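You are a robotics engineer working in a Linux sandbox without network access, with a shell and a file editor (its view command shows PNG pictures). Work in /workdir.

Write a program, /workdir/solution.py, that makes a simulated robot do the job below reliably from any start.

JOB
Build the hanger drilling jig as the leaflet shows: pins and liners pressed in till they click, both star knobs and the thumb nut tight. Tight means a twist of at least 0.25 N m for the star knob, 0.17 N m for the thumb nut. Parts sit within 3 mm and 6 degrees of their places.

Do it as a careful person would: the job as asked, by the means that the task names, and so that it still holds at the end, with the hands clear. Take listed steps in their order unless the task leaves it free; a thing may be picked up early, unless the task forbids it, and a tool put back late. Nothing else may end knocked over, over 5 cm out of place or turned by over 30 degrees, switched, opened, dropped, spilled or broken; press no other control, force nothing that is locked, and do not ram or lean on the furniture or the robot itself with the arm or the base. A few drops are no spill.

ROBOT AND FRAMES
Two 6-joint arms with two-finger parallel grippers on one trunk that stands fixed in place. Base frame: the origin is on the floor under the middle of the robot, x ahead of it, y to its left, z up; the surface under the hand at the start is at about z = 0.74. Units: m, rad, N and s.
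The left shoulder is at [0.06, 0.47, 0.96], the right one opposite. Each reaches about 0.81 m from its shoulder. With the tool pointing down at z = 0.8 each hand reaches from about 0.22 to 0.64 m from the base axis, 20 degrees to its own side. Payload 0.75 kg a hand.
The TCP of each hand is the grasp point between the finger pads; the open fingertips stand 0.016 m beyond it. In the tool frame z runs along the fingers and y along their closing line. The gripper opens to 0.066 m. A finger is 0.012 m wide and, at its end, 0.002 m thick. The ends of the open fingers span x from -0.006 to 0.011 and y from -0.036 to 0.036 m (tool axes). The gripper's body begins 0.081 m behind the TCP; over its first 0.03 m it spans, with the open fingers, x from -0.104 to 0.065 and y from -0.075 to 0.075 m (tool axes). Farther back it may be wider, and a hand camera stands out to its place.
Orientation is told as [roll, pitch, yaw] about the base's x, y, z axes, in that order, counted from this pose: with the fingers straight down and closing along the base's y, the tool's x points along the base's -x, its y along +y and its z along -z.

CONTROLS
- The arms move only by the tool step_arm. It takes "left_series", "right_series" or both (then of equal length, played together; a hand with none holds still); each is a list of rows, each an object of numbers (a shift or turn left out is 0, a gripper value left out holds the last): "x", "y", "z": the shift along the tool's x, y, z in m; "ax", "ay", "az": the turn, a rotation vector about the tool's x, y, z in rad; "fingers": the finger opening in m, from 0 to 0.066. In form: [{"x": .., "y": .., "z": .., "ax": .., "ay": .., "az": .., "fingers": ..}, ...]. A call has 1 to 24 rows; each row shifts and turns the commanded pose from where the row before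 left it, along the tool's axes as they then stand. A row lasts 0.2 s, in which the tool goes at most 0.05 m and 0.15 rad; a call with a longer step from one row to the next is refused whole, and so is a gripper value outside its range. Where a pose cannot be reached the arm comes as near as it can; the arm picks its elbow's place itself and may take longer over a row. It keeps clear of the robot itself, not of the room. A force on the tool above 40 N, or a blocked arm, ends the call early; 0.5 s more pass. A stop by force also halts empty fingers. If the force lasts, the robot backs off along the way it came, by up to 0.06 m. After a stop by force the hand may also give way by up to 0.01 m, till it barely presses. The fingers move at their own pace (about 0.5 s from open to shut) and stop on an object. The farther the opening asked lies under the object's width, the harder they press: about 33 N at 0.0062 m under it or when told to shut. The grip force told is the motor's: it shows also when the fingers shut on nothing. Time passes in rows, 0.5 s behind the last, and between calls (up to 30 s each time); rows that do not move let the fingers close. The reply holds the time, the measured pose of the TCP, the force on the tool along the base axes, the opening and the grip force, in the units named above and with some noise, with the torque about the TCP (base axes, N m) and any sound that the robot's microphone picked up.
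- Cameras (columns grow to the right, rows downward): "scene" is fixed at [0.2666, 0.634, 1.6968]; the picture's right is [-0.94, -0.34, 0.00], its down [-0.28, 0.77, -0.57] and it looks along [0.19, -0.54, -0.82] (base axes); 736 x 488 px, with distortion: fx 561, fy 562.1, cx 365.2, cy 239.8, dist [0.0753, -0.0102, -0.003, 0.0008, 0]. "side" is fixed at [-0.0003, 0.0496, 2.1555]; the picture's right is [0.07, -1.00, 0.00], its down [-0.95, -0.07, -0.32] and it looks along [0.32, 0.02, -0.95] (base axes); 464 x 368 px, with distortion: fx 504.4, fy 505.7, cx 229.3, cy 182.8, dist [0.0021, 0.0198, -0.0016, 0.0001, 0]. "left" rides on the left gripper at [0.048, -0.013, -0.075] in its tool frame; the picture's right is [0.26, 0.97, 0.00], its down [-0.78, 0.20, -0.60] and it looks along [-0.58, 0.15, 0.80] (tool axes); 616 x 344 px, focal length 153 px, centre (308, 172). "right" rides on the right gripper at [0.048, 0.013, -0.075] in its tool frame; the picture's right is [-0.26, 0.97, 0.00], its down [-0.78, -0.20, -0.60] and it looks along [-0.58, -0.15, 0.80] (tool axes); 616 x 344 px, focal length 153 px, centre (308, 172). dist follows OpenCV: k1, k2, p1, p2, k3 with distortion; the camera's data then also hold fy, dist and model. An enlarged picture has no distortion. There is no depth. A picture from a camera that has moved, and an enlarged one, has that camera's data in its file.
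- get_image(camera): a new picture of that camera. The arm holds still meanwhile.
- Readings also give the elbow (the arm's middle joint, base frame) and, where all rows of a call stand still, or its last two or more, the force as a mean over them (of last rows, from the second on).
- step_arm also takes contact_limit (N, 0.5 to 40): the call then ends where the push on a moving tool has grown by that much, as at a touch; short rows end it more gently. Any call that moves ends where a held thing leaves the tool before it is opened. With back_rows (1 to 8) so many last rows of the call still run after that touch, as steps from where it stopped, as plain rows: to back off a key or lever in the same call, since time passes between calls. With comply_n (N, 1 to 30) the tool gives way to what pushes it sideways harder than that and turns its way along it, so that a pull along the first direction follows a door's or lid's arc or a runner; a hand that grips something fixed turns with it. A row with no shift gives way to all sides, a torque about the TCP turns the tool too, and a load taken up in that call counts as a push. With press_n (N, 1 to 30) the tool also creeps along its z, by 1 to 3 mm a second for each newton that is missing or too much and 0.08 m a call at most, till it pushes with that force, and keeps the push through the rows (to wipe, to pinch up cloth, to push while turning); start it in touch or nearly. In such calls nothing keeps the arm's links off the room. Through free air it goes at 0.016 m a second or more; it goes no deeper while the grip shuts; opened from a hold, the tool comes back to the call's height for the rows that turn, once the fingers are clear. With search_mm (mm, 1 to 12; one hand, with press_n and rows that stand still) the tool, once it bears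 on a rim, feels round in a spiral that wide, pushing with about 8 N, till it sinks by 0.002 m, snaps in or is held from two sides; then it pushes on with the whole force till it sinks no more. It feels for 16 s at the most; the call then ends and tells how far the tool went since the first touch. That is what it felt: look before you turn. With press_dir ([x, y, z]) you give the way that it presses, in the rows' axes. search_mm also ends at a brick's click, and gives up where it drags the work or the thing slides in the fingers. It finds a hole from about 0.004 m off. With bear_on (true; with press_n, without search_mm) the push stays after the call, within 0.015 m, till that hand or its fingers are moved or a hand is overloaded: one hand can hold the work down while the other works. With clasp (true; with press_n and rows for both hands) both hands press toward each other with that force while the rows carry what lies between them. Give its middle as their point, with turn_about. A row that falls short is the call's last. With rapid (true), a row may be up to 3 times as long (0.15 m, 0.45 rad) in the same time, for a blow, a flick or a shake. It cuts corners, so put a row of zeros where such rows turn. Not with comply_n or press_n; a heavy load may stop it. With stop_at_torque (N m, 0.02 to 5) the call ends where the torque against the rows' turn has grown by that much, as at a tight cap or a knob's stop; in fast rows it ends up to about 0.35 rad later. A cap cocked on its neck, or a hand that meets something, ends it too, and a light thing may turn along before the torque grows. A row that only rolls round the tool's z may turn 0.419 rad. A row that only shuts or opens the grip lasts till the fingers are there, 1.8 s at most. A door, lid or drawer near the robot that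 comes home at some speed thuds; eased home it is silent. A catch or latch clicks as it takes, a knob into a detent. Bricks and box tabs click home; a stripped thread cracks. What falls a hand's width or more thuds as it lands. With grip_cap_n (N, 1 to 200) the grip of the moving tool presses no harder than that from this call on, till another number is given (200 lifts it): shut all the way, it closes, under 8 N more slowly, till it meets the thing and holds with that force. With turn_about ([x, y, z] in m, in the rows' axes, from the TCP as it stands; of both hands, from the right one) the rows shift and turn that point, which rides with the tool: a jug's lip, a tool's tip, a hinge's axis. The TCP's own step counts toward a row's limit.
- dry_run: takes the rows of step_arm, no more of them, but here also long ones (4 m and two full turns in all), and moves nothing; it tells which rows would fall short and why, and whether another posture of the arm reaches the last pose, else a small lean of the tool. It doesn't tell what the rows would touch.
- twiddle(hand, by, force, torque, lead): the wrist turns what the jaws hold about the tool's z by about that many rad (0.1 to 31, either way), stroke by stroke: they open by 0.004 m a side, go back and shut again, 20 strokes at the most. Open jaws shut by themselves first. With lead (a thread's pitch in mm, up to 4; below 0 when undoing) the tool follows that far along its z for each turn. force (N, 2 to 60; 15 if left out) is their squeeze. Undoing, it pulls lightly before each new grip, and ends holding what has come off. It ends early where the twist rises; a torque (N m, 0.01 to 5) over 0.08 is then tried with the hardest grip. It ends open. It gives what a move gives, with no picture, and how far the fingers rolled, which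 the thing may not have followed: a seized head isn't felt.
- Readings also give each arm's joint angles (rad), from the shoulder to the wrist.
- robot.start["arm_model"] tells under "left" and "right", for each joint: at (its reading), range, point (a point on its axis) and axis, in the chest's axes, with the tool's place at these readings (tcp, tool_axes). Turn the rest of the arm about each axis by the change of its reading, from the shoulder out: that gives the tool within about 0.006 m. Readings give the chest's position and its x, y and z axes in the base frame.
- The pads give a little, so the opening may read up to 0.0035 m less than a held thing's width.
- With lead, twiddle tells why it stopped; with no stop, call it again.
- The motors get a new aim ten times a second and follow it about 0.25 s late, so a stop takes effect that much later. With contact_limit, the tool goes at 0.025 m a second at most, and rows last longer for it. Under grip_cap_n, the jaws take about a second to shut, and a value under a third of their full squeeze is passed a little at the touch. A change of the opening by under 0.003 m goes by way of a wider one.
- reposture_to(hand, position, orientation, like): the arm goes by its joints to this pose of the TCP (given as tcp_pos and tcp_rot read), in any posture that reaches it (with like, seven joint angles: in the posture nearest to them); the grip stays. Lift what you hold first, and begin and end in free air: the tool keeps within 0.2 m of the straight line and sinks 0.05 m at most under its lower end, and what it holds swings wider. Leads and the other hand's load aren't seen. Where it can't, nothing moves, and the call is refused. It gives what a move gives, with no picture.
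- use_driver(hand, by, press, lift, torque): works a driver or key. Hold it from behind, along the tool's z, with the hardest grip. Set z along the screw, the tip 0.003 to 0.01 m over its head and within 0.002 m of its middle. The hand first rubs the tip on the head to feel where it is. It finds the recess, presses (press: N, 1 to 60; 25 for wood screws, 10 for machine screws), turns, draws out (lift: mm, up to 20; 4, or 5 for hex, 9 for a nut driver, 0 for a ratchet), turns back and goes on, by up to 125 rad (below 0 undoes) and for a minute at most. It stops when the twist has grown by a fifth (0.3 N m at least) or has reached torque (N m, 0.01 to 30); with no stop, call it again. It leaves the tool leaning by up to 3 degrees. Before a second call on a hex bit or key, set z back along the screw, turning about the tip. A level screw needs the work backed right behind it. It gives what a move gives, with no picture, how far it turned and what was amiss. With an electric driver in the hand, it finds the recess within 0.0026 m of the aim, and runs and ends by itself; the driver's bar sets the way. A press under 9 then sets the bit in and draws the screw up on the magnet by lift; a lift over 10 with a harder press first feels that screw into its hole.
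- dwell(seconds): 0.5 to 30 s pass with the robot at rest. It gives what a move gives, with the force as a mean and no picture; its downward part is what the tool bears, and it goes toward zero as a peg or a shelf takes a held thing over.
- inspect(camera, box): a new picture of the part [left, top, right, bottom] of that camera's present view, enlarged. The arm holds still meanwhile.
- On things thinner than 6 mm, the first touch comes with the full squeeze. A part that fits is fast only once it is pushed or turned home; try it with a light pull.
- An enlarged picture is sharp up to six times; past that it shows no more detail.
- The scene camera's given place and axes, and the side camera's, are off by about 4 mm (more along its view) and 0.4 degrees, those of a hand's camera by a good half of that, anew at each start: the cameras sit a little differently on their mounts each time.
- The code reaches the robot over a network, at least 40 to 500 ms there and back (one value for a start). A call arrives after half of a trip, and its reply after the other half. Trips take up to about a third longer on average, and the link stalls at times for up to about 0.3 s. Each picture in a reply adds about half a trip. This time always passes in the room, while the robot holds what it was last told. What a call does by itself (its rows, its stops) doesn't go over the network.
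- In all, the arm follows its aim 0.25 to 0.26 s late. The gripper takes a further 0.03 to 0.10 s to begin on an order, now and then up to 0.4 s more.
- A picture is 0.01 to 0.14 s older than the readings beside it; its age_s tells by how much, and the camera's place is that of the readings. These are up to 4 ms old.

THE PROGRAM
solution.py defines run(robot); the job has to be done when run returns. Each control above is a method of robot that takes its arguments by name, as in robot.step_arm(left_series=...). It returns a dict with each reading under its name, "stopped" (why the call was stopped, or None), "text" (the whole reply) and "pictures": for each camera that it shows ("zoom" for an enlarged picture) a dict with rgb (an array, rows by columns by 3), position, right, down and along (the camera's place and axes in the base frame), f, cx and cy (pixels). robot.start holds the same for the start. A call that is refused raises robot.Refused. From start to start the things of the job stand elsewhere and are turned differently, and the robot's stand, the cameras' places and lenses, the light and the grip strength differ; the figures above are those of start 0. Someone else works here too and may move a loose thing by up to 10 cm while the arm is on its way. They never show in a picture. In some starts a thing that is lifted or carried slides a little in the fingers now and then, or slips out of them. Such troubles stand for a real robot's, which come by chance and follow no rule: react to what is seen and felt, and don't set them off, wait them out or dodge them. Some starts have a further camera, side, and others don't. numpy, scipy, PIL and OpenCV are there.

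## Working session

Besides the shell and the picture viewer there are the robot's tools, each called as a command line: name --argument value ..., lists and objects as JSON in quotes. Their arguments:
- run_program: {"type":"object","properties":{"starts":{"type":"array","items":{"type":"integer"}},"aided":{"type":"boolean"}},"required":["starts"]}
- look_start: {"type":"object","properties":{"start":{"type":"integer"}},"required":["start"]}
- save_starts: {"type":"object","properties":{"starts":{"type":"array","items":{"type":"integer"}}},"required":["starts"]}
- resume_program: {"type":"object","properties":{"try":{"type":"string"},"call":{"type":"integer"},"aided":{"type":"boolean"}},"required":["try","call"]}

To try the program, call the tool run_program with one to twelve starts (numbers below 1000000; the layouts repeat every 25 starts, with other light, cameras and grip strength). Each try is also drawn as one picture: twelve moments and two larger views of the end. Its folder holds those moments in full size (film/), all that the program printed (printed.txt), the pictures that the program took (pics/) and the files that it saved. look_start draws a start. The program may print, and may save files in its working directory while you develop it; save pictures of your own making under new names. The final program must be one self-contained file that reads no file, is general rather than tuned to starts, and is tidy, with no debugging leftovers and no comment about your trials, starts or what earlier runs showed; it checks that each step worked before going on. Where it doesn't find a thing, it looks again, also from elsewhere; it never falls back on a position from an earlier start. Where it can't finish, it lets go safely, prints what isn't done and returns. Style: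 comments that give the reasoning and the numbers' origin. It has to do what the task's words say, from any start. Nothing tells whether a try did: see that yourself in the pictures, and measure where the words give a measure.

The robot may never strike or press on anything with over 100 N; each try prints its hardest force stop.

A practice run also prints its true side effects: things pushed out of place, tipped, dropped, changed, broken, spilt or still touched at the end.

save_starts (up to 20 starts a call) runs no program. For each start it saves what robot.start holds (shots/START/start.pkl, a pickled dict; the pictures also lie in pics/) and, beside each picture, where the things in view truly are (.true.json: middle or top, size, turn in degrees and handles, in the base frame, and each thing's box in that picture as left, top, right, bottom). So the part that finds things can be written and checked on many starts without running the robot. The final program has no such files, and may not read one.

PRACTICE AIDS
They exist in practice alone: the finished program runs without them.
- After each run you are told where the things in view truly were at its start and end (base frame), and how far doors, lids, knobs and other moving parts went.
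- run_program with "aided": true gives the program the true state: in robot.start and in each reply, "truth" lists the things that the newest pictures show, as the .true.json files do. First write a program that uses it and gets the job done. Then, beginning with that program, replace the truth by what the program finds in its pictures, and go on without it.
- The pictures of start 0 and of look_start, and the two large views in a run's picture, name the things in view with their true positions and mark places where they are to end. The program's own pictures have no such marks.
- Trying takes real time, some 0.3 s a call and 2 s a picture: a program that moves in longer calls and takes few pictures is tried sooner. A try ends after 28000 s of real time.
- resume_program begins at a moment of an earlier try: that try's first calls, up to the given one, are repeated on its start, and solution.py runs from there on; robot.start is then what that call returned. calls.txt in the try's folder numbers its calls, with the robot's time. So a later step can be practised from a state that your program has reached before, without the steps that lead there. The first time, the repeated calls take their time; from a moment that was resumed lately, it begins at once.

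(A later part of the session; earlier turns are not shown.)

```bash
cd /workdir; wc -l src/*.py dev/*.py; cat runs/020_start2/printed.txt | head -150
```

```text
    79 src/a_geom.py
   143 src/b_shapes.py
   107 src/c_parts.py
   161 src/d_vision.py
   272 src/e_arm.py
    89 src/f_room.py
    59 src/g_setup.py
   120 src/h_plan.py
   118 src/i_fit.py
   182 src/k_job.py
    44 dev/base0.py
    12 dev/build.py
    20 dev/common.py
    28 dev/dims.py
     6 dev/fake.py
    12 dev/h.py
    38 dev/head.py
    41 dev/kin.py
    14 dev/models.py
    41 dev/util.py
   191 dev/vis.py
    35 dev/x1.py
    25 dev/x2.py
    24 dev/x3.py
    62 dev/x4.py
    24 dev/x5.py
     6 dev/x6.py
  1953 total
   4.8 base [526.7  58.9 743.2  -0.3  -0.   -0.1] 0.7485153841032689
   8.8 sight left [ 6.1  3.2  5.8  0.9 -3.8 -3.5] 0.81 1630
  12.0 sight left [ 1.5 -0.2  4.6  0.3 -0.1  0.2] 0.81 1687
  15.5 sight left [ 0.3 -0.9  1.6 -0.5 -0.1 -0.2] 0.83 1565
  18.2 sight left [-0.8  0.7 -0.1 -0.   0.1  0.1] 0.82 1381
  20.6 sight left [-0.4 -0.4  0.1 -0.1  0.   0. ] 0.79 1470
  22.9 sight left [-0.8 -0.5  0.2 -0.1 -0.   0. ] 0.80 1505
  24.8 sight left [-0.3  0.   0.4  0.2  0.1  0. ] 0.79 1497
  27.3 sight left [ 0.4  1.5 -0.7  0.  -0.1  0. ] 0.78 1477
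  27.3 errors [-6.8 -2.3  2.4 35.7 40.  50.5 15.6 -7.9 -1.   2.3 -1.   0.8  0.9 -0.7 -2.9  2.3 -2.9 -0.3  4.3  0.7  2. ] misfit 0.62
  32.8 sight right [ 2.3 -3.  -5.7 -4.2 -2.5  2.9] 0.83 1616
  36.0 sight right [-1.6 -1.7 -1.4 -0.2 -0.1 -0.1] 0.84 1623
  40.5 sight right [-1.5 -0.6  0.2 -0.1 -0.   0.2] 0.83 1517
  43.6 sight right [-0.   0.3 -0.1 -0.2  0.2  0.1] 0.84 1260
  45.9 sight right [-0.9 -0.5  0.  -0.   0.1  0. ] 0.82 1394
  48.1 sight right [-0.4  0.1  0.2 -0.1  0.1  0. ] 0.83 1322
  49.9 sight right [ 0.3  0.4 -0.3  0.  -0.2  0.2] 0.82 1655
  52.6 sight right [ 0.6  0.2 -0.3  0.1 -0.  -0.1] 0.81 1549
  52.6 errors [-22.7   0.   -4.9  71.3 -22.3  25.3   0.1 -13.2   0.3   0.8   1.5  -2.7   1.4  -0.6   0.9   2.3   0.    0.3   0.7   1.1   4.3] misfit 0.54
  52.6 move stop pin left cost 3.6 True [596.8 103.7 746.2]
  57.8 pick stop pin left lean 20 q [ 0.7  0.4  1.8  0.4  0.6 -1.1] seen [-0.5 -0.8 -1.4 -0.4 -0.2 -0. ] 0.65
  60.5   gripped 14.6 33.9 off [ 0.1 -0.   0.9 -0.2 -0.1  0. ]
  61.8   place cost 0.6
  64.4   held [-0.6  0.1  1.   0.9  2.1 -0.6] 0.70 122 opening 14.6
  64.4   holder [ 0.2  0.4  0.1 -0.  -0.   0.1] 0.86 267
  69.1     peck [-0. -0.] [ 1.  -1.   8.2 -0.1 -0.4 -0. ] F [1.2 0.2 3.8] M [1.1 1.2 0.2] w 14.6
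  70.6    >> stopped in row 2 (left hand): the force on the tool changed by as much as was asked; the commanded pose now lies on the row's line, as far along as the tool got []
  70.6     down [ 1.  -0.7  3.8 -0.1 -0.3 -0. ] F [-6.2  3.7  0.3] M [-0.9 -1.1 -0.4] w 14.6
  72.4     F10 [ 0.  -0.7  1.9 -0.2  0.1  0.2] F [-1.6  1.2 13.1] M [-0.1 -1.9 -0.8] w 14.6
  73.4     F16 [-1.5  0.3  0.2 -0.2  0.7  0.3] F [-5.3  3.8 18.5] M [-2.2 -2.4  0.5] w 14.6
  74.4     F22 [-2.4  1.  -1.3 -0.1  1.   0.4] F [ 3.4 -1.6 21.8] M [ 1.7  6.9 -1.1] w 14.6
  75.8   held [-6.2  0.4  5.4  0.3 -3.2 -0.2] 0.51 113 opening 14.6
  75.8   holder [-0.1  0.6  0.8  0.1 -0.  -0. ] 0.85 103
  80.7     peck [-0. -0.] [ 0.1  0.5  9.1 -0.1 -0.1  0.4] F [-2.3  1.9  8.4] M [1.8 2.5 1.2] w 14.6
  83.2     peck [-0.  -0.8] [ 3.3 -1.4  9.6 -0.3 -0.5  0.1] F [ 6.  -3.8  9.8] M [0.9 3.5 1. ] w 14.6
  87.2     peck [-0.  -0.8] [-0.5  0.5  6.5  0.3  0.2  0.2] F [-5.   4.4  7.7] M [ 1.7  3.1 -0.3] w 14.6
  88.2     down [ 1.5 -0.8  4.3 -0.1 -0.3  0.1] F [-1.9  1.4  8.5] M [1.3 2.9 0.2] w 14.6
  89.3     F10 [ 1.6 -1.1  2.7 -0.5 -0.1  0.2] F [10.8 -8.5 14. ] M [1.1 0.6 0.4] w 14.6
  90.2     F16 [-0.7  0.1  1.2 -0.4  0.5  0.4] F [ 0.7  0.6 18. ] M [-2.1 -2.8 -0.1] w 14.6
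  91.2     F22 [-2.9  1.7 -3.5 -0.3  1.1  0.6] F [10.1 -6.  20. ] M [-1.8 -1.9 -0.5] w 14.6
  92.6   held [-4.6 -0.5 -0.2  0.2 -2.7 -0.1] 0.39 108 opening 14.6
  92.6   holder [-0.1  0.8  0.9  0.  -0.   0.1] 0.79 70
  96.8     peck [-0. -0.] [-2.7  1.7  4.5  0.4  0.5 -0.2] F [ 7.1 -3.5 -3.6] M [ 1.8  1.8 -0.4] w 14.6
  98.6    >> stopped in row 2 (left hand): the force on the tool changed by as much as was asked; the commanded pose now lies on the row's line, as far along as the tool got []
  98.6     down [ 0.4 -0.8  4.1 -0.1 -0.1  0. ] F [ 15.3 -10.1   1.1] M [0.4 1.5 0.1] w 14.6
 100.6     F10 [-0.  -0.9  1.6 -0.3  0.1  0.3] F [-6.7  5.2 14. ] M [-1.9 -1.8 -0.3] w 14.6
 101.6     F16 [-1.2 -0.2  0.1 -0.3  0.6  0.5] F [-4.3  4.5 18.6] M [-2.8 -2.5  0.3] w 14.6
 102.6     F22 [-2.5  0.8 -4.1 -0.3  1.2  0.7] F [ 9.6 -6.6 22.2] M [-0.3 -0.3  0.5] w 14.6
 104.5    >> stopped in row 4 (left hand): the held thing left the tool; the commanded pose is now the measured one []
 104.5 real seconds 131
Traceback (most recent call last):
  File "solution.py", line 1363, in run
    job.set_up(); aided_parts(job); job.build()
                                    ~~~~~~~~~^^
  File "solution.py", line 1330, in build
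    self.work_on(places)
    ~~~~~~~~~~~~^^^^^^^^
  File "solution.py", line 1323, in work_on
    self.install(arm, place)
    ~~~~~~~~~~~~^^^^^^^^^^^^
  File "solution.py", line 1285, in install
    arm.glide(shift(z=goal[2, 3] + place.depth + 8 * MM - (arm.hand @ arm.held)[2, 3]) @ arm.hand, 8 * MM)
    ~~~~~~~~~^^^^^^^^^^^^^^^^^^^^^^^^^^^^^^^^^^^^^^^^^^^^^^^^^^^^^^^^^^^^^^^^^^^^^^^^^^^^^^^^^^^^^^^^^^^^^
  File "solution.py", line 697, in glide
    self.play(self.rows(self.line(T, pace), opening), **options)
    ~~~~~~~~~^^^^^^^^^^^^^^^^^^^^^^^^^^^^^^^^^^^^^^^^^^^^^^^^^^^
  File "solution.py", line 680, in play
    self.check_hold()
    ~~~~~~~~~~~~~~~^^
  File "solution.py", line 656, in check_hold
    raise Mishap(f'the {part.kind.name} slipped out')
<run_path>.Mishap: the stop pin slipped out
```

```bash
cd /workdir; cat src/a_geom.py src/b_shapes.py src/c_parts.py
```

```text
"""Builds the hanger drilling jig.

The arms read their own pose some millimetres and degrees wrong, so each first calibrates itself
against the jig's base with its hand camera. Every thing is a small solid model whose outline is
fitted to the edges in a picture. That finds the parts, tells how a part sits in the fingers and
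checks that it has come to its place. Poses are 4 x 4 matrices, in metres; sizes are given in mm.
"""
import functools
import itertools
import pickle, time  #DBG

import cv2
import numpy as np
from numpy.linalg import inv, norm
from scipy.ndimage import binary_erosion
from scipy.optimize import least_squares
from scipy.spatial import ConvexHull
from scipy.spatial.transform import Rotation

MM = 1e-3
DEG = np.pi / 180
TABLE = 0.74
X, Y, Z = 0, 1, 2


# ---------------------------------------------------------------- poses

def pose(place=(0, 0, 0), axes=np.eye(3)):
    T = np.eye(4)
    T[:3, :3], T[:3, 3] = axes, place
    return T


def shift(x=0, y=0, z=0):
    return pose((x, y, z))


def turn(axis, angle):
    """The turn about a coordinate axis; an array of angles gives an array of poses."""
    T = np.zeros(np.shape(angle) + (4, 4)) + np.eye(4)
    i, j = (axis + 1) % 3, (axis + 2) % 3
    T[..., i, i] = T[..., j, j] = np.cos(angle)
    T[..., j, i] = np.sin(angle)
    T[..., i, j] = -np.sin(angle)
    return T


def apply(T, points):
    return points @ np.swapaxes(T[..., :3, :3], -1, -2) + (T[:3, 3] if T.ndim == 2 else T[..., None, :3, 3])


def nudge(T, step):
    """T shifted by step[:3] and turned about its own origin by step[3:], along the outer axes."""
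    return pose(T[:3, 3] + step[:3], cv2.Rodrigues(np.asarray(step[3:], float))[0] @ T[:3, :3])


def gap(A, B):
    """The step that nudges B to A."""
    return np.r_[A[:3, 3] - B[:3, 3], Rotation.from_matrix(A[:3, :3] @ B[:3, :3].T).as_rotvec()]


def spread(*mm_and_degrees):
    return np.array(mm_and_degrees) * [MM, MM, MM, DEG, DEG, DEG]


def wrap(angle, period=2 * np.pi):
    return (angle + period / 2) % period - period / 2


def grid(*axes):
    return np.stack(np.meshgrid(*axes, indexing='ij'), -1)


DOWN = turn(Y, np.pi)


def leaning(yaw, lean):
    """The tool's axes with level jaws and the fingers leaning from straight down towards yaw."""
    return turn(Z, yaw) @ turn(Y, -lean) @ DOWN


# ---------------------------------------------------------------- solid models

class Box:
    def __init__(self, length, width, bottom, top, x=0, y=0):
        self.middle = np.array([x, y, (bottom + top) / 2]) * MM
        self.half = np.array([length, width, top - bottom]) * MM / 2

    def depth(self, points):
        """About how deep the points lie inside; negative outside."""
        d = self.half - np.abs(points - self.middle)
        return np.minimum(np.minimum(d[..., 0], d[..., 1]), d[..., 2])

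    def creases(self):
        """For each edge: points on it, its direction and two directions across it."""
        for k in range(3):
            along, a, b = np.roll(np.eye(3), -k, 0)
            n = int(self.half[k] / MM + 1.3)
            line = np.outer((np.arange(n) + 0.5) / n * 2 - 1, along)
            for i, j in itertools.product((-1, 1), repeat=2):
                yield np.broadcast_arrays(self.middle + (line + i * a + j * b) * self.half, along, a, b)

    def limbs(self, eye):
        return []


class Rod:
    """An upright cylinder with chamfers below and above; lobes make it a star of five."""

    def __init__(self, diameter, bottom, top, chamfers=(0, 0), x=0, y=0, lobes=0):
        r, (low, high) = diameter / 2, chamfers
        profile = [(r - low, bottom)] * (low > 0) + [(r, bottom + low), (r, top - high)]
        self.r, self.z = np.array(profile + [(r - high, top)] * (high > 0)).T * MM
        self.foot, self.lobes = np.array([x, y, 0]) * MM, lobes * MM

    def depth(self, points):
        x, y, z = np.moveaxis(points - self.foot, -1, 0)
        r = np.interp(z, self.z, self.r)
        if self.lobes:
            r = r + self.lobes * np.cos(5 * np.arctan2(y, x))
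        return np.minimum(r - np.hypot(x, y), np.minimum(z - self.z[0], self.z[-1] - z))

    def creases(self):
        n = 12 * int(self.r.max() / MM / 3 + 1.6)
        a = np.arange(n)[:, None] * 2 * np.pi / n
        out, round_ = np.c_[np.cos(a), np.sin(a), 0 * a], np.c_[-np.sin(a), np.cos(a), 0 * a]
        for r, z in zip(self.r, self.z):
            r = r + self.lobes * np.cos(5 * a)
            along = round_ * r - out * 5 * self.lobes * np.sin(5 * a)
            yield np.broadcast_arrays(self.foot + out * r + [0, 0, z], along, out, np.eye(3)[Z])

    def limbs(self, eye):
        """Points on the two upright lines where the wall turns away from the eye."""
        x, y, _ = eye - self.foot
        r = self.r.max()
        if self.lobes or np.hypot(x, y) <= r:
            return []
        low, high = self.z[self.r == r]
        n = int((high - low) / MM / 1.5 + 0.8)
        heights = np.outer(low + (high - low) * (np.arange(n) + 0.5) / n, [0, 0, 1])
        angles = np.arctan2(y, x) + np.arccos(r / np.hypot(x, y)) * np.array([-1, 1])
        return [self.foot + heights + [r * np.cos(a), r * np.sin(a), 0] for a in angles]


class Shape:
    """Bodies, less cuts, plus posts that stand in the cuts."""

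    def __init__(self, bodies, cuts=(), posts=()):
        self.bodies, self.cuts, self.posts = bodies, cuts, posts
        creases = [c for b in (*bodies, *cuts, *posts) for c in b.creases()]
        points, along, a, b = map(np.vstack, zip(*creases))
        # A crease is real where the solid fills neither none, half nor all of a ring round it.
        ring = (np.arange(8) + 0.5) * np.pi / 4
        inside = sum(self.depth(points + 0.3 * MM * (np.cos(t) * a + np.sin(t) * b)) > 0 for t in ring)
        self.points, self.along = points[inside % 4 > 0], along[inside % 4 > 0]
        self.low, self.high = self.points.min(0), self.points.max(0)
        self.all_points = points  #DBG

    def depth(self, points):
        d = np.max([b.depth(points) for b in self.bodies], 0)
        for b in self.cuts:
            d = np.minimum(d, -b.depth(points))
        for b in self.posts:
            d = np.maximum(d, b.depth(points))
        return d

    def edges(self, eye):
        points = np.vstack([self.points] + [p for b in (*self.bodies, *self.posts) for p in b.limbs(eye)])
        return points, np.vstack([self.along, np.tile([0, 0, 1], (len(points) - len(self.points), 1))])

    def hides(self, points, eye):
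        """Which points lie behind the shape; each ray is sampled within the bounding box."""
        rays = eye - points + 1e-9
        a, b = (self.low - points) / rays, (self.high - points) / rays
        near, far = np.minimum(a, b).max(1).clip(0), np.maximum(a, b).min(1).clip(None, 1)
        hidden = far > near
        if hidden.any():
            t = near[hidden, None] + (far - near)[hidden, None] * np.linspace(0.1, 1, 24) ** 2
            samples = points[hidden, None] + t[..., None] * rays[hidden, None]
            hidden[hidden] = (self.depth(samples) > 0.12 * MM).any(1)
        return hidden


class Group:
    """Shapes with their poses, taken as one rigid thing."""

    def __init__(self, members):
        self.members = members

    def edges(self, eye):
        found = [(s.edges(apply(inv(T), eye)), T) for s, T in self.members]
        return (np.vstack([apply(T, points) for (points, _), T in found]),
                np.vstack([along @ T[:3, :3].T for (_, along), T in found]))

    def hides(self, points, eye):
        hidden = np.zeros(len(points), bool)
        for shape, T in self.members:
            back = inv(T)
            hidden[~hidden] = shape.hides(apply(back, points[~hidden]), apply(back, eye))
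        return hidden


class Convex:
    def __init__(self, corners):
        self.planes = ConvexHull(corners).equations

    def hides(self, points, eye):
        a = points @ self.planes[:, :3].T + self.planes[:, 3]
        b = self.planes[:, :3] @ eye + self.planes[:, 3]
        t = a / (a - b + 1e-12)
        return np.where(b < a, t, 0).max(1).clip(0) < np.where(b > a, t, 1).min(1).clip(None, 1)


def finger_shapes(opening):
    """The fingers in the tool's frame, a little too large, as what blocks the hand camera's view."""
    sections = [(-2.5, 12.5, -1.5, 4.5, 17), (-22, 23, 3, 28, -38), (-29, 31, 4, 30, -52), (-29, 31, 4, 30, -70)]
    shapes = []
    for side in (-1, 1):
        rings = [np.array([(x, side * (opening / 2 / MM + y), z) for x in (x0, x1) for y in (y0, y1)]) * MM
                 for x0, x1, y0, y1, z in sections]
        shapes += [(Convex(np.vstack(piece)), np.eye(4)) for piece in (rings[:2], rings[1:])]
    return Group(shapes)


# ---------------------------------------------------------------- the kit, as measured in close-up pictures

def skin(shape, step=1.5 * MM):
    """Points all over a shape's surface."""
    points = grid(*(np.linspace(a + 1e-4, b - 1e-4, int((b - a) / step) + 2) for a, b in zip(shape.low, shape.high)))
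    inside = shape.depth(points) > 0
    return points[inside & ~binary_erosion(inside)]


class Kind:
    """A sort of part, upright, with its origin under its middle.

    ways: in how many turns about its axis it looks the same (0: it is round).
    grips: where the pads may take it, best first: (height, width, turns of the closing line from y).
    rests: how else it can lie on a table, as turns (axis, degrees).
    reversible: it looks the same upside down.
    weight: in N, for the sag of the arm; the heavy ones are reckoned as aluminium.
    """

    def __init__(self, name, colour, shape, ways=0, grips=(), rests=(), reversible=False, weight=0.4):
        self.name, self.colour, self.shape, self.ways, self.grips = name, colour, shape, ways, grips
        self.skin, self.weight = skin(shape), weight
        self.middle = np.array([0, 0, shape.high[2] / 2])
        self.radius = norm(shape.points - self.middle, axis=1).max()
        rests = [turn(axis, angle * DEG) @ shift(*-self.middle) for axis, angle in [(X, 0), *rests]]
        self.rests = [shift(z=-apply(T, shape.points)[:, 2].min()) @ T for T in rests]
        self.spins = turn(Z, np.arange(ways or 24) * 2 * np.pi / (ways or 24))
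        flipped = self.spins @ shift(*2 * self.middle) @ turn(X, np.pi)
        self.twins = np.vstack([self.spins, flipped]) if reversible else self.spins


BOTH = (-1, 1)
BASE = Kind('base', 'steel', Shape(
    [Box(170, 230, 0.5, 17.6)] + [Rod(8, 17, 18.5, x=i * 73, y=j * 103) for i in BOTH for j in BOTH],
    [Box(131.5, 41.3, 6, 17.6), Box(34, 74, 6, 17.6)] + [Box(61.6, 27.6, 15, 17.6, y=j * 85) for j in BOTH]
    + [Rod(10, 3, 17.6, x=70, y=j * 45) for j in BOTH],
    [Rod(9.8, 10, 92.5, (0, 1), y=j * 85) for j in BOTH]))
RACK = Kind('rack', 'wood', Shape(
    [Box(160, 102, 0, 28)], [Rod(d, 8, 28, x=x, y=j * 30) for x, d in ((-58, 21), (0, 14.5), (58, 10)) for j in BOTH]), 1)

ACROSS = [np.eye(4)]
ENDWISE = [turn(X, k * np.pi / 2) for k in BOTH]
PIN = Kind('stop pin', 'steel', Shape([Rod(10, 0, 11.5, (1, 0)), Rod(16, 11.5, 40, (0.6, 1))]),
           0, [(29, 16, ACROSS), (22, 16, ACROSS)], [(Y, 90), (Y, 180)])
STRIP = Kind('backing strip', 'wood', Shape([Box(130, 39.8, 0.4, 11.6)]),
             2, [(7, 40, ACROSS), (8.5, 40, ACROSS), (6, 12, ENDWISE)], [(X, 90)], True)
RISER = Kind('riser', 'blue', Shape([Box(60, 26, 0, 48.5)], [Rod(11.6, 0, 48.5)]),
             2, [(35, 26, ACROSS), (24, 26, ACROSS), (24, 48.5, ENDWISE)], [(X, 90), (Y, 90)], True, 1.9)
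# The plate hangs level from its own stud, which the jaws can take from any side.
PLATE = Kind('guide plate', 'red', Shape(
    [Box(50, 200, 0.3, 11.6), Box(140, 50, 0.3, 11.6)],
    [Box(41.3, 21.2, 9, 11.6)] + [Rod(11, 0.3, 11.6, y=j * 85) for j in BOTH] + [Rod(20, 0.3, 11.6, x=j * 45) for j in BOTH],
    [Rod(5.4, 9, 35.8, (0, 0.6))]), 2, [(22, 6, turn(Z, np.arange(0, 180, 15) * DEG))], weight=4.3)
WASHER = Kind('washer', 'steel', Shape([Rod(25, 0, 8, (0.7, 0.7))], [Rod(10.8, 0, 8)]),
              0, [(6.5, 25, ACROSS), (8.3, 25, ACROSS), (4, 25, ACROSS)], [(Y, 90)], True)
# A star knob is held between a lobe and the hollow opposite.
KNOB = Kind('star knob', 'black', Shape([Rod(21.8, 0, 15.7), Rod(38.3, 15.7, 28, (0, 3.3), lobes=1.85)]),
            5, [(20.5, 38.5, [shift(1.8 * MM) @ turn(Z, k * np.pi / 2) for k in BOTH])], [(Y, 90), (Y, 180)])
LINER = Kind('liner', 'brass', Shape([Rod(19.9, 0, 12.2, (0.8, 0)), Rod(26, 12.2, 19.7, (0, 0.7))], [Rod(14.3, 0, 19.7)]),
             0, [(18.5, 26, ACROSS), (20.3, 26, ACROSS), (16, 26, ACROSS)], [(Y, 90), (Y, 76), (Y, 180)])
BUSHING = Kind('bushing', 'steel', Shape(
    [Rod(14.1, 0, 19.3, (0.8, 0)), Rod(32, 19.3, 23, (0, 0.7)), Rod(23.8, 23, 37, (0, 0.7))], [Rod(9, 0, 37)]),
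    0, [(31.5, 24, ACROSS), (21, 32, ACROSS)], [(Y, 106), (Y, 180)])
KEEPER = Kind('keeper bar', 'yellow', Shape([Box(39.7, 20, 0, 16.1), Box(64, 20, 16.1, 20.9)], [Rod(7.1, 0, 20.9)]),
              2, [(13, 20, ACROSS), (10.5, 21, ENDWISE)], [(X, 90), (Y, 180)])
NUT = Kind('thumb nut', 'brass', Shape([Rod(18.5, 0, 8), Rod(25, 8, 17.8, (0, 0.7))], [Rod(6.4, 0, 17.8)]),
           0, [(13, 25, ACROSS)], [(Y, 90), (Y, 180)])
KINDS = [PIN, STRIP, RISER, PLATE, WASHER, KNOB, LINER, BUSHING, KEEPER, NUT]


class Place:
    """Where a part belongs on its holder. It goes the last depth (mm) down a hole or a stud."""

    def __init__(self, kind, holder, x, y, z, depth):
        self.kind, self.holder, self.T, self.depth = kind, holder, shift(x * MM, y * MM, z * MM), depth * MM


# The leaflet's steps in their order. The base's studs end 92.5 mm over the table, the risers at
# 63.5 mm and the plate at 75.1 mm; the plate's own stud ends 35.8 mm over its underside.
STEPS = [[Place(PIN, BASE, 70, j * 45, 6.2, 11.5) for j in BOTH],
         [Place(STRIP, BASE, 0, 0, 6, 11.5)],
         [Place(RISER, BASE, 0, j * 85, 15, 77.5) for j in BOTH],
         [Place(PLATE, BASE, 0, 0, 63.5, 29)],
         [Place(WASHER, BASE, 0, j * 85, 75.3, 17.2) for j in BOTH],
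         [Place(KNOB, BASE, 0, j * 85, 83.3, 9.2) for j in BOTH],
         [Place(LINER, PLATE, j * 45, 0, -0.4, 12.2) for j in BOTH],
         [Place(BUSHING, PLATE, j * 45, 0, 0, 19.3) for j in BOTH],
         [Place(KEEPER, PLATE, 0, 0, 9, 26.8)],
         [Place(NUT, PLATE, 0, 0, 29.9, 5.9)]]
PRESSED, POCKETED = (PIN, LINER), (STRIP, RISER, KEEPER)
# The threads are M10 and M6: the pitch, and the twist (N m) that the job calls tight.
SCREWED = {KNOB: (1.5 * MM, 0.25), NUT: (1 * MM, 0.17)}


class Part:
    def __init__(self, kind, T):
        self.kind, self.T, self.place, self.lost, self.mishaps = kind, T, None, False, 0

    @property
    def middle(self):
        return apply(self.T, self.kind.middle)

    @property
    def skin(self):
        return apply(self.T, self.kind.skin)
```

```bash
cd /workdir; cat src/d_vision.py src/e_arm.py
```

```text
# ---------------------------------------------------------------- fitting outlines to pictures

class View:
    """A picture without distortion, its camera's pose and the things that block its sight."""

    def __init__(self, picture):
        self.rgb, self.f = picture['rgb'], picture['f']
        self.centre = np.array([picture['cx'], picture['cy']]) - 0.5
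        self.size = np.array(self.rgb.shape[1::-1])
        u, _, v = np.linalg.svd(np.transpose([picture[k] for k in ('right', 'down', 'along')]))
        self.T = pose(picture['position'], u @ v)
        self.blockers = []  # (shape, pose in the camera's frame)
        # In logarithms, an edge has the same strength in any light.
        self.log = cv2.GaussianBlur(np.log(self.rgb.astype(np.float32) + 25), (0, 0), 0.8)
        self.maps = {}

    def pixel(self, points):
        c = (points - self.T[:3, 3]) @ self.T[:3, :3]
        return self.f * c[..., :2] / np.maximum(c[..., 2:], 1e-3) + self.centre

    def sees(self, points, others=()):
        uv = self.pixel(points)
        seen = ((uv > 2) & (uv < self.size - 3)).all(-1)
        front = Group([(shape, self.T @ T) for shape, T in self.blockers] + list(others))
        seen[seen] = ~front.hides(points[seen], self.T[:3, 3])
        return seen

    def outline(self, shape, T, others=()):
        """The shape's visible edge points, with their pixels and the normals there."""
        points, along = shape.edges(apply(inv(T), self.T[:3, 3]))
        points, along = apply(T, points), along @ T[:3, :3].T
        seen = self.sees(points, [(shape, T), *others])
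        points, along = points[seen], along[seen]
        uv = self.pixel(points)
        t = self.pixel(points + 1e-4 * along / norm(along, axis=1, keepdims=True)) - uv
        return points, uv, t[:, ::-1] * [-1, 1] / (norm(t, axis=1, keepdims=True) + 1e-9)

    def slopes(self, points, normals, origin):
        """How far each edge point's pixel moves along its normal as the thing is nudged."""
        c = (points - self.T[:3, 3]) @ self.T[:3, :3]
        d = np.c_[normals, -(normals * c[:, :2]).sum(1) / c[:, 2]] * self.f / c[:, 2:] @ self.T[:3, :3].T
        return np.c_[d, np.cross(points - origin, d)]

    def edges_across(self, uv, normals, reach):
        """The strength (0 to 1) and offset of the edges met along each normal."""
        steps = np.arange(-reach - 2, reach + 3)
        line = 0
        for aside in (-1.5, 0, 1.5):
            at = (uv + aside * normals[:, ::-1] * [1, -1])[:, None] + steps[:, None] * normals[:, None]
            line = line + cv2.remap(self.log, at.astype(np.float32), None, cv2.INTER_LINEAR,
                                    borderMode=cv2.BORDER_REPLICATE) / 3
        change = (line[:, 2:] - line[:, :-2]) / 2
        grey = change.mean(-1)
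        # Changes of colour count double: shadows make none.
        g = np.sqrt(grey ** 2 + 4 * ((change - grey[..., None]) ** 2).sum(-1))
        a, b, c = g[:, :-2], g[:, 1:-1], g[:, 2:]
        peak = (b > a) & (b >= c)
        offset = steps[2:-2] + np.where(peak, (a - c) / (2 * (a - 2 * b + c) - 1e-9), 0)
        return peak * b ** 2 / (b ** 2 + FAINT ** 2), offset

    def edge_maps(self, cell):
        """Edge strength in eight directions, pooled over cells of that many pixels."""
        if cell not in self.maps:
            mix = np.float32([[1 / 3, 1 / 3, 1 / 3], [1.41, -1.41, 0], [0.82, 0.82, -1.63]])
            gx, gy = (cv2.Sobel(self.log, -1, *order, scale=1 / 8) @ mix.T for order in ((1, 0), (0, 1)))
            u, v = (gx * gx - gy * gy).sum(-1), 2 * (gx * gy).sum(-1)
            strength, double_angle = np.hypot(u, v), np.arctan2(v, u)
            strength /= strength + FAINT ** 2
            maps = []
            for k in range(8):
                e = cv2.blur(strength * np.maximum(np.cos(double_angle - k * np.pi / 4), 0) ** 2, (2, 2))
                e = cv2.dilate(e, np.ones((cell | 1, cell | 1), np.uint8))[cell // 2::cell, cell // 2::cell]
                maps.append(np.pad(cv2.GaussianBlur(e, (0, 0), 0.6), 1))
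            self.maps[cell] = np.array(maps)
        return self.maps[cell]

    def agreement(self, uv, normals, cell):
        """The pooled edge strength at these pixels; nothing outside the picture."""
        maps = self.edge_maps(cell)
        u, v = np.moveaxis(np.clip(uv / cell + 1, 0, np.array(maps.shape[:0:-1]) - 1).astype(int), -1, 0)
        return maps[np.rint(np.arctan2(normals[:, 1], normals[:, 0]) / np.pi * 8).astype(int) % 8, v, u]


FAINT = 0.025  # an edge of this slope, in log brightness a pixel, counts half: about twice the grain


class Fit:
    """Draws a shape's outline onto the edges in the views, starting at T.

    sigma tells how far it may lie from prior (or T), along the given axes. score is the share of
    the outline that ends on an edge, and weight the inverse covariance of the pose.
    """

    def __init__(self, views, shape, T, sigma, others=(), reaches=(12, 6, 4), prior=None, axes=np.eye(3)):
        prior = T if prior is None else prior
        frame = np.kron(np.eye(2), axes)
        belief = frame @ np.diag(sigma ** -2) @ frame.T
        self.T, self.score, self.weight, self.count = T, 0, belief, 0
        for reach in reaches:
            seen = [(view, *view.outline(shape, self.T, others)) for view in views]
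            seen = [(view.slopes(points, normals, self.T[:3, 3]), *view.edges_across(uv, normals, reach))
                    for view, points, uv, normals in seen if len(points) >= 12]
            if not seen:
                return
            slopes, strength, offset = map(np.vstack, zip(*seen))
            step, strayed = np.zeros(6), gap(self.T, prior)
            # Each point is drawn to all edges near it at first, and in the end only to the nearest.
            for blur in np.geomspace(reach / 2, max(reach / 10, 0.8), 8):
                miss = offset - (slopes @ step)[:, None]
                pull = strength * np.exp(-miss ** 2 / (2 * blur ** 2))
                total = pull.sum(1)
                # Neighbouring points share their errors, so four count as one.
                weighted = slopes.T * (total / (total + 0.3) / blur ** 2 / 4)
                self.weight = weighted @ slopes + belief
                force = weighted @ ((pull * miss).sum(1) / (total + 1e-9)) - belief @ (step + strayed)
                step = step + np.linalg.solve(self.weight, force)
            self.T = nudge(self.T, step)
        miss = offset - (slopes @ step)[:, None]
        self.score, self.count = (strength * np.exp(-miss ** 2 / (2 * 1.2 ** 2))).max(1).mean(), len(miss)


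def sweep(views, shape, T, shifts, coarse, others=()):
    """How well the outline agrees with the edges for each shift of T, to within coarse metres."""
    total, count = np.zeros(len(shifts)), 0
    for view in views:
        points, _, normals = view.outline(shape, T, others)
        if len(points) >= 12:
            cell = int(np.clip(coarse * view.f / norm(points.mean(0) - view.T[:3, 3]), 2, 8))
            every = len(points) // 150 + 1
            points, normals = points[::every], normals[::every]
            total += view.agreement(view.pixel(points + shifts[:, None]), normals, cell).sum(1)
            count += len(points)
    return total / max(count, 1)


def peaks(scores, shifts, apart, most):
    """The indices of the best scores whose shifts lie apart."""
    scores, found = scores.copy(), []
    while len(found) < most and scores.max() > 0:
        found.append(scores.argmax())
        scores[norm(shifts - shifts[found[-1]], axis=1) < apart] = 0
    return found


def level_shifts(reach, step):
    steps = np.arange(-reach, reach + step / 2, step)
    return grid(steps, steps, [0]).reshape(-1, 3)


def locate(views, shape, guesses, sigma, reach, step, others=(), most=3, axes=np.eye(3)):
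    """The best fit among those that start within reach of a guessed pose, along the first two axes."""
    shifts, starts = level_shifts(reach, step) @ axes.T, []
    for T in guesses:
        scores = sweep(views, shape, T, shifts, step, others)
        starts += [(scores[k], shift(*shifts[k]) @ T) for k in peaks(scores, shifts, 2.5 * step, most)]
    starts = [start for _, start in sorted(starts, key=lambda s: -s[0])[:most]] or guesses[:1]
    wide = int(np.clip(2 * step * views[0].f / norm(starts[0][:3, 3] - views[0].T[:3, 3]), 6, 24))
    return max((Fit(views, shape, start, sigma, others, (wide, wide // 2 + 2, 4), axes=axes) for start in starts),
               key=lambda fit: fit.score)


# ---------------------------------------------------------------- the arms

# Link lengths and joint limits from robot.start['arm_model']; its third joint is a dummy.
ELBOW, FOREARM, HAND = (0.05955, 0, 0.3), 0.3, 0.1997
UPPER_ARM, STRAIGHT = norm(ELBOW), np.arctan2(ELBOW[0], ELBOW[2])
LIMITS = np.array([[-3.05, -1.81, STRAIGHT, -3.05, -1.83, -3.05], [3.05, 1.22, 3.10, 3.05, 2.19, 3.05]])
STIFFNESS = np.array([43, 265, 227, 10, 37, 10])  # N m a radian, from the forces read in test pushes
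FULL_OPENING = 0.066
PAD = np.array([5, 0, 10]) * MM  # the middle of the patch with which a finger holds


def shoulder(side):
    return shift(0.06, 0.47 * side, 0.96)


def forward(side, q):
    """The tool's pose at joint angles q; side is 1 for the left arm and -1 for the right."""
    q = np.moveaxis(q, -1, 0)
    return (shoulder(side) @ turn(Z, -side * q[0]) @ turn(Y, q[1]) @ shift(*ELBOW)
            @ turn(Y, q[2] - np.pi / 2) @ shift(FOREARM) @ turn(X, -side * q[3]) @ turn(Y, q[4])
            @ turn(X, -side * q[5]) @ shift(HAND) @ turn(Y, np.pi / 2))


def backward(side, T, like=np.zeros(6)):
    """Joint angles for T, with the forearm's roll nearest to like. Beyond reach the elbow is straight."""
    x, y, z = np.moveaxis(T[..., :3, 3] - HAND * T[..., :3, 2] - shoulder(side)[:3, 3], -1, 0)
    bend = np.arccos(np.clip((x * x + y * y + z * z - UPPER_ARM ** 2 - FOREARM ** 2) / (2 * UPPER_ARM * FOREARM), -1, 1))
    swing = np.arctan2(y, x)
    raised = np.arctan2(np.hypot(x, y), z) - np.arctan2(FOREARM * np.sin(bend), UPPER_ARM + FOREARM * np.cos(bend))
    M = turn(Y, np.pi / 2 - raised - bend) @ turn(Z, -swing) @ T @ turn(Y, -np.pi / 2)
    roll, pitch = -side * np.arctan2(M[..., 1, 0], -M[..., 2, 0]), np.arccos(M[..., 0, 0].clip(-1, 1))
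    twist = -side * np.arctan2(M[..., 0, 1], M[..., 0, 2])
    flip = np.abs(wrap(roll - like[..., 3])) > np.pi / 2
    return np.stack([-side * swing, raised - STRAIGHT, bend + STRAIGHT, wrap(roll + np.pi * flip),
                     np.where(flip, -pitch, pitch), wrap(twist + np.pi * flip)], -1)


def lever(q):
    """How far out from the shoulder the wrist is."""
    return UPPER_ARM * np.sin(q[..., 1] + STRAIGHT) + FOREARM * np.sin(q[..., 1] + q[..., 2])


class Mishap(Exception):
    """A step has not gone as planned, and is to be tried anew."""


class Arm:
    # What the readings leave out, and about how large it is: each joint's zero (6), the shoulder's
    # pose relative to the jig (6), the camera's seat on the hand (6) and the links' bending (3).
    DOUBT = np.r_[[0.05] * 6, spread(8, 8, 4, 0.3, 0.3, 1), spread(2.5, 2.5, 2.5, 0.25, 0.25, 0.25), [0.01] * 3]

    def __init__(self, robot, name):
        self.robot, self.name, self.side = robot, name, 1 if name == 'left' else -1
        self.errors, self.sightings = np.zeros(len(self.DOUBT)), []
        self.heard, self.part, self.held = '', None, None  # held: the part's pose in the tool's frame
        self.read(robot.start)
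        self.command = forward(self.side, self.q)
        self.wide = View(robot.start['pictures'][name])
        self.seat = inv(self.command) @ self.wide.T

    def read(self, reply):
        own = {key[len(self.name) + 1:]: value for key, value in reply.items() if key.startswith(self.name)}
        T = pose(own['tcp_pos'], Rotation.from_euler('xyz', own['tcp_rot']).as_matrix()) @ DOWN
        self.q = backward(self.side, T, np.delete(own['joint angles'], 2))
        self.opening, self.stopped, self.text = own['width'], reply['stopped'], reply['text']
        self.heard += ''.join(line for line in self.text.splitlines() if line.startswith('heard'))
        self.force, self.torque = np.array(own['contact_force']), np.array(own['ft_torque'])
        self.reply = reply  #DBG
        CLOCK[0] = reply['time_s']  #DBG

    # -- the calibrated model

    def bending(self, q, errors):
        """Each joint's error: its zero, and a part that grows with the weight on it."""
        load = np.stack([lever(q) - 0.45, np.sin(q[..., 1] + q[..., 2]) - 0.8,
                         np.sin(q[..., 1] + q[..., 2] + q[..., 4]) - 0.4], -1)
        return errors[:6] + load * errors[18:] @ np.eye(6)[[1, 2, 4]]

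    def stand(self, errors):
        return nudge(shoulder(self.side), errors[6:12]) @ inv(shoulder(self.side))

    def model(self, q, errors):
        return self.stand(errors) @ forward(self.side, q + self.bending(q, errors))

    def joints(self, T, like=np.zeros(6)):
        """The angles that the arm reads when the tool truly is at T."""
        q = backward(self.side, inv(self.stand(self.errors)) @ T, like)
        return q - self.bending(q - self.errors[:6], self.errors)

    def hand_at(self, q):
        return self.model(q, self.errors)

    @property
    def hand(self):
        return self.hand_at(self.q)

    @property
    def mount(self):
        return nudge(self.seat, self.errors[12:18])

    def calibrate(self, view, known, fit):
        """Adds a sighting of a thing whose pose is known, and refits the model to all sightings."""
        # However sharp the picture, the model itself is good to 0.3 mm and 0.1 degrees only.
        doubt = inv(fit.weight) + np.diag(spread(0.3, 0.3, 0.3, 0.1, 0.1, 0.1) ** 2)
        self.sightings.append((view.q, inv(view.T) @ fit.T, known, inv(np.linalg.cholesky(doubt))))
        q, seen, true, whiten = map(np.array, zip(*self.sightings))

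        def misfit(scaled):
            errors = scaled * self.DOUBT
            T = self.model(q, errors) @ nudge(self.seat, errors[12:18]) @ seen
            turned = Rotation.from_matrix((T @ inv(true))[:, :3, :3]).as_rotvec()
            return np.r_[(whiten @ np.c_[(T - true)[:, :3, 3], turned][..., None]).ravel(), scaled]

        result = least_squares(misfit, self.errors / self.DOUBT, loss='soft_l1', f_scale=3)
        self.errors = result.x * self.DOUBT
        self.misfit = misfit(result.x)[:-len(self.DOUBT)].reshape(-1, 6)  #DBG

    # -- the hand camera

    def look(self, point, radius):
        """An enlarged picture of what lies within radius of the point."""
        self.wide.T = self.hand @ self.mount
        uv = self.wide.pixel(point + radius * np.vstack([np.eye(3), -np.eye(3)]))
        view = enlarge(self.robot, self.name, self.wide.size, uv)
        view.q = backward(self.side, view.T @ inv(self.seat), self.q)
        view.T = self.hand_at(view.q) @ self.mount
        view.blockers = [(finger_shapes(self.opening), inv(self.mount))]
        return view

    # -- moving

    def aim(self, q, heading, push=(0, 0, 0)):
        """The command that brings the joints to q, each coming along its heading, and there exerts push (N).

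        Measured in free air: each joint comes to rest sag below its command, and friction stops it
        a further band short of that.
        """
        sag = np.array([0, 0.041 * lever(q), 0.011, -0.001, 0.001, 0])
        band = np.array([0.004, 0.0265 * lever(q) + 0.001, 0.010, 0.003, 0.003, 0.006])
        pads = apply(forward(self.side, q + 1e-5 * np.eye(7, 6)), PAD[None])[:, 0]
        torques = (pads[:6] - pads[6]) / 1e-5 @ np.add(push, [0, 0, self.part.kind.weight if self.part else 0])
        return q - sag + band * np.clip(heading / [0.0005, 0.001, 0.001, 0.002, 0.002, 0.004], -1, 1) + torques / STIFFNESS

    def swing(self, q, extra=0, high=False):
        """Goes by the joints to q. A long swing may overshoot, so with high it aims as if from below."""
        aim = self.aim(q, np.where([0, high, high, 0, 0, 0], -1, q - self.q)) + extra
        was = self.q  #DBG
        T = forward(self.side, aim)
        rpy = Rotation.from_matrix((T @ DOWN)[:3, :3]).as_euler('xyz')
        try:
            self.read(self.robot.reposture_to(hand=self.name, position=T[:3, 3].tolist(), orientation=rpy.tolist(),
                                              like=np.insert(aim, 2, 0).tolist()))
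        except self.robot.Refused as refusal:
            raise Mishap(f'the {self.name} arm refused a move ({refusal})') from refusal
        self.command = None if self.stopped else T
        note('swing', arm=self.name, was=was, want=q, aim=aim, got=self.q, force=self.force, torque=self.torque)  #DBG
        tell(self)  #DBG
        self.check_hold()

    def check_hold(self):
        if self.part and self.opening < 2.5 * MM:
            part, self.part = self.part, None
            part.T, part.lost = self.hand @ self.held, True
            raise Mishap(f'the {part.kind.name} slipped out')

    def rows(self, aims, opening=None, rapid=False):
        """Rows for step_arm through these commands, within its limits of 0.05 m and 0.15 rad a row."""
        if self.command is None:
            self.swing(self.q)
        rows = []
        for aim in aims:
            start, step = self.command, gap(forward(self.side, aim), self.command)
            n = int(max(norm(step[:3]) / 0.045, norm(step[3:]) / 0.145) / (3 if rapid else 1)) + 1
            for k in range(n):
                T = nudge(start, step * (k + 1) / n)
                row = dict(zip(('x', 'y', 'z', 'ax', 'ay', 'az'), gap(inv(self.command) @ T, np.eye(4)).tolist()))
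                rows.append(row if opening is None else {**row, 'fingers': float(opening)})
                self.command = T
        return rows

    def play(self, rows, **options):
        for k in range(0, len(rows), 24):
            self.read(self.robot.step_arm(**{self.name + '_series': rows[k:k + 24]}, **options))
            tell(self)  #DBG
            if self.stopped or 'out of reach' in self.text:
                self.command = None
                break
        self.check_hold()

    def aims(self, poses, was, push=(0, 0, 0)):
        aims = []
        for T in poses:
            q = self.joints(T, was)
            aims.append(self.aim(q, q - was, push))
            was = q
        return aims

    def line(self, T, pace):
        """The commands for going straight to T, by pace a row."""
        start, step = self.hand, gap(T, self.hand)
        n = int(max(norm(step[:3]) / pace, norm(step[3:]) / 0.12)) + 1
        return self.aims([nudge(start, step * (k + 1) / n) for k in range(n)], self.q)

    def glide(self, T, pace=12 * MM, opening=None, **options):
        self.play(self.rows(self.line(T, pace), opening), **options)

    def settle(self, T, within=MM, tries=3):
        """Corrects the pose till the tool is that near to T sideways; height matters less.

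        Every move ends with a scatter of about 0.7 mm, so much less than a millimetre is not to be had.
        """
        q, extra, before = self.joints(T, self.q), 0, 0
        for _ in range(tries):
            off = gap(T, self.hand)
            if norm(off[:2]) < within and abs(off[2]) < 1.5 * within and norm(off[3:]) < 20 * within:
                break
            # A joint that stays short on the same side needs more than the usual push.
            short = q - self.q
            extra, before = np.where(short * before > 0, extra + short / 2, 0), short
            self.swing(q, extra)
        note('settle', tries=_, off=gap(T, self.hand))  #DBG

    def grip(self, opening, **options):
        self.play([{'fingers': float(opening)}], **options)

    def off(self, goal):
        """How far the held part is from the goal."""
        return gap(self.hand @ self.held, goal)

    def tool(self, goal, height=0):
        """The tool's pose that has the held part that high over the goal."""
        return shift(z=height) @ goal @ inv(self.held)


def enlarge(robot, camera, size, pixels):
    """The least enlargement, six times at most, of a camera's picture that holds these pixels."""
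    low, high = pixels.min(0).clip(0, size), pixels.max(0).clip(0, size)
    span = size * max(((high - low) / size).max(), 1 / 6)
    corner = np.clip((low + high - span) / 2, 0, size - span)
    box = np.rint(np.r_[corner, corner + span]).astype(int).tolist()
    return View(robot.inspect(camera=camera, box=box)['pictures']['zoom'])
#DBG{

CLOCK, LOG, BEGAN = [0], [], time.time()
np.set_printoptions(precision=1, suppress=True, linewidth=200)
def say(*words): print('%6.1f' % CLOCK[0], *words)
def tell(arm):
    lines = [l for l in arm.text.splitlines() if not l.startswith(('left_', 'right_', 'chest', 'time_s', 'left joints', 'right joints', 'stops so far', 'stopped in'))]
    if lines or arm.stopped: say('   >>', arm.stopped, lines)
def note(tag, **data): LOG.append(dict(tag=tag, t=CLOCK[0], **data))
def mmdeg(g): return np.r_[g[:3] / MM, g[3:] / DEG]
def pack(view):
    return dict(jpg=cv2.imencode('.jpg', view.rgb, [cv2.IMWRITE_JPEG_QUALITY, 97, cv2.IMWRITE_JPEG_SAMPLING_FACTOR, cv2.IMWRITE_JPEG_SAMPLING_FACTOR_444])[1], T=view.T, f=view.f, centre=view.centre, q=getattr(view, 'q', None),
                blockers=[([(m.planes) for m, _ in s.members] if isinstance(s, Group) else None, T) for s, T in view.blockers])
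def unpack(d):
    v = View(dict(rgb=cv2.imdecode(d['jpg'], 1), f=d['f'], cx=d['centre'][0] + .5, cy=d['centre'][1] + .5, position=d['T'][:3, 3], right=d['T'][:3, 0], down=d['T'][:3, 1], along=d['T'][:3, 2]))
    v.q = d['q']
    for planes, T in d['blockers']:
        if planes is None: continue
        members = []
        for p in planes:
            c = Convex.__new__(Convex); c.planes = p; members.append((c, np.eye(4)))
        v.blockers.append((Group(members), T))
    return v
def dump(): pickle.dump(LOG, open('log.pkl', 'wb')); say('real seconds', round(time.time() - BEGAN))
#DBG}
#DBG{
def show(arm, goal, tag=''):
    say('   ', tag, mmdeg(arm.off(goal)), 'F', arm.force, 'M', arm.torque * 10, 'w %.1f' % (arm.opening / MM))
#DBG}
```

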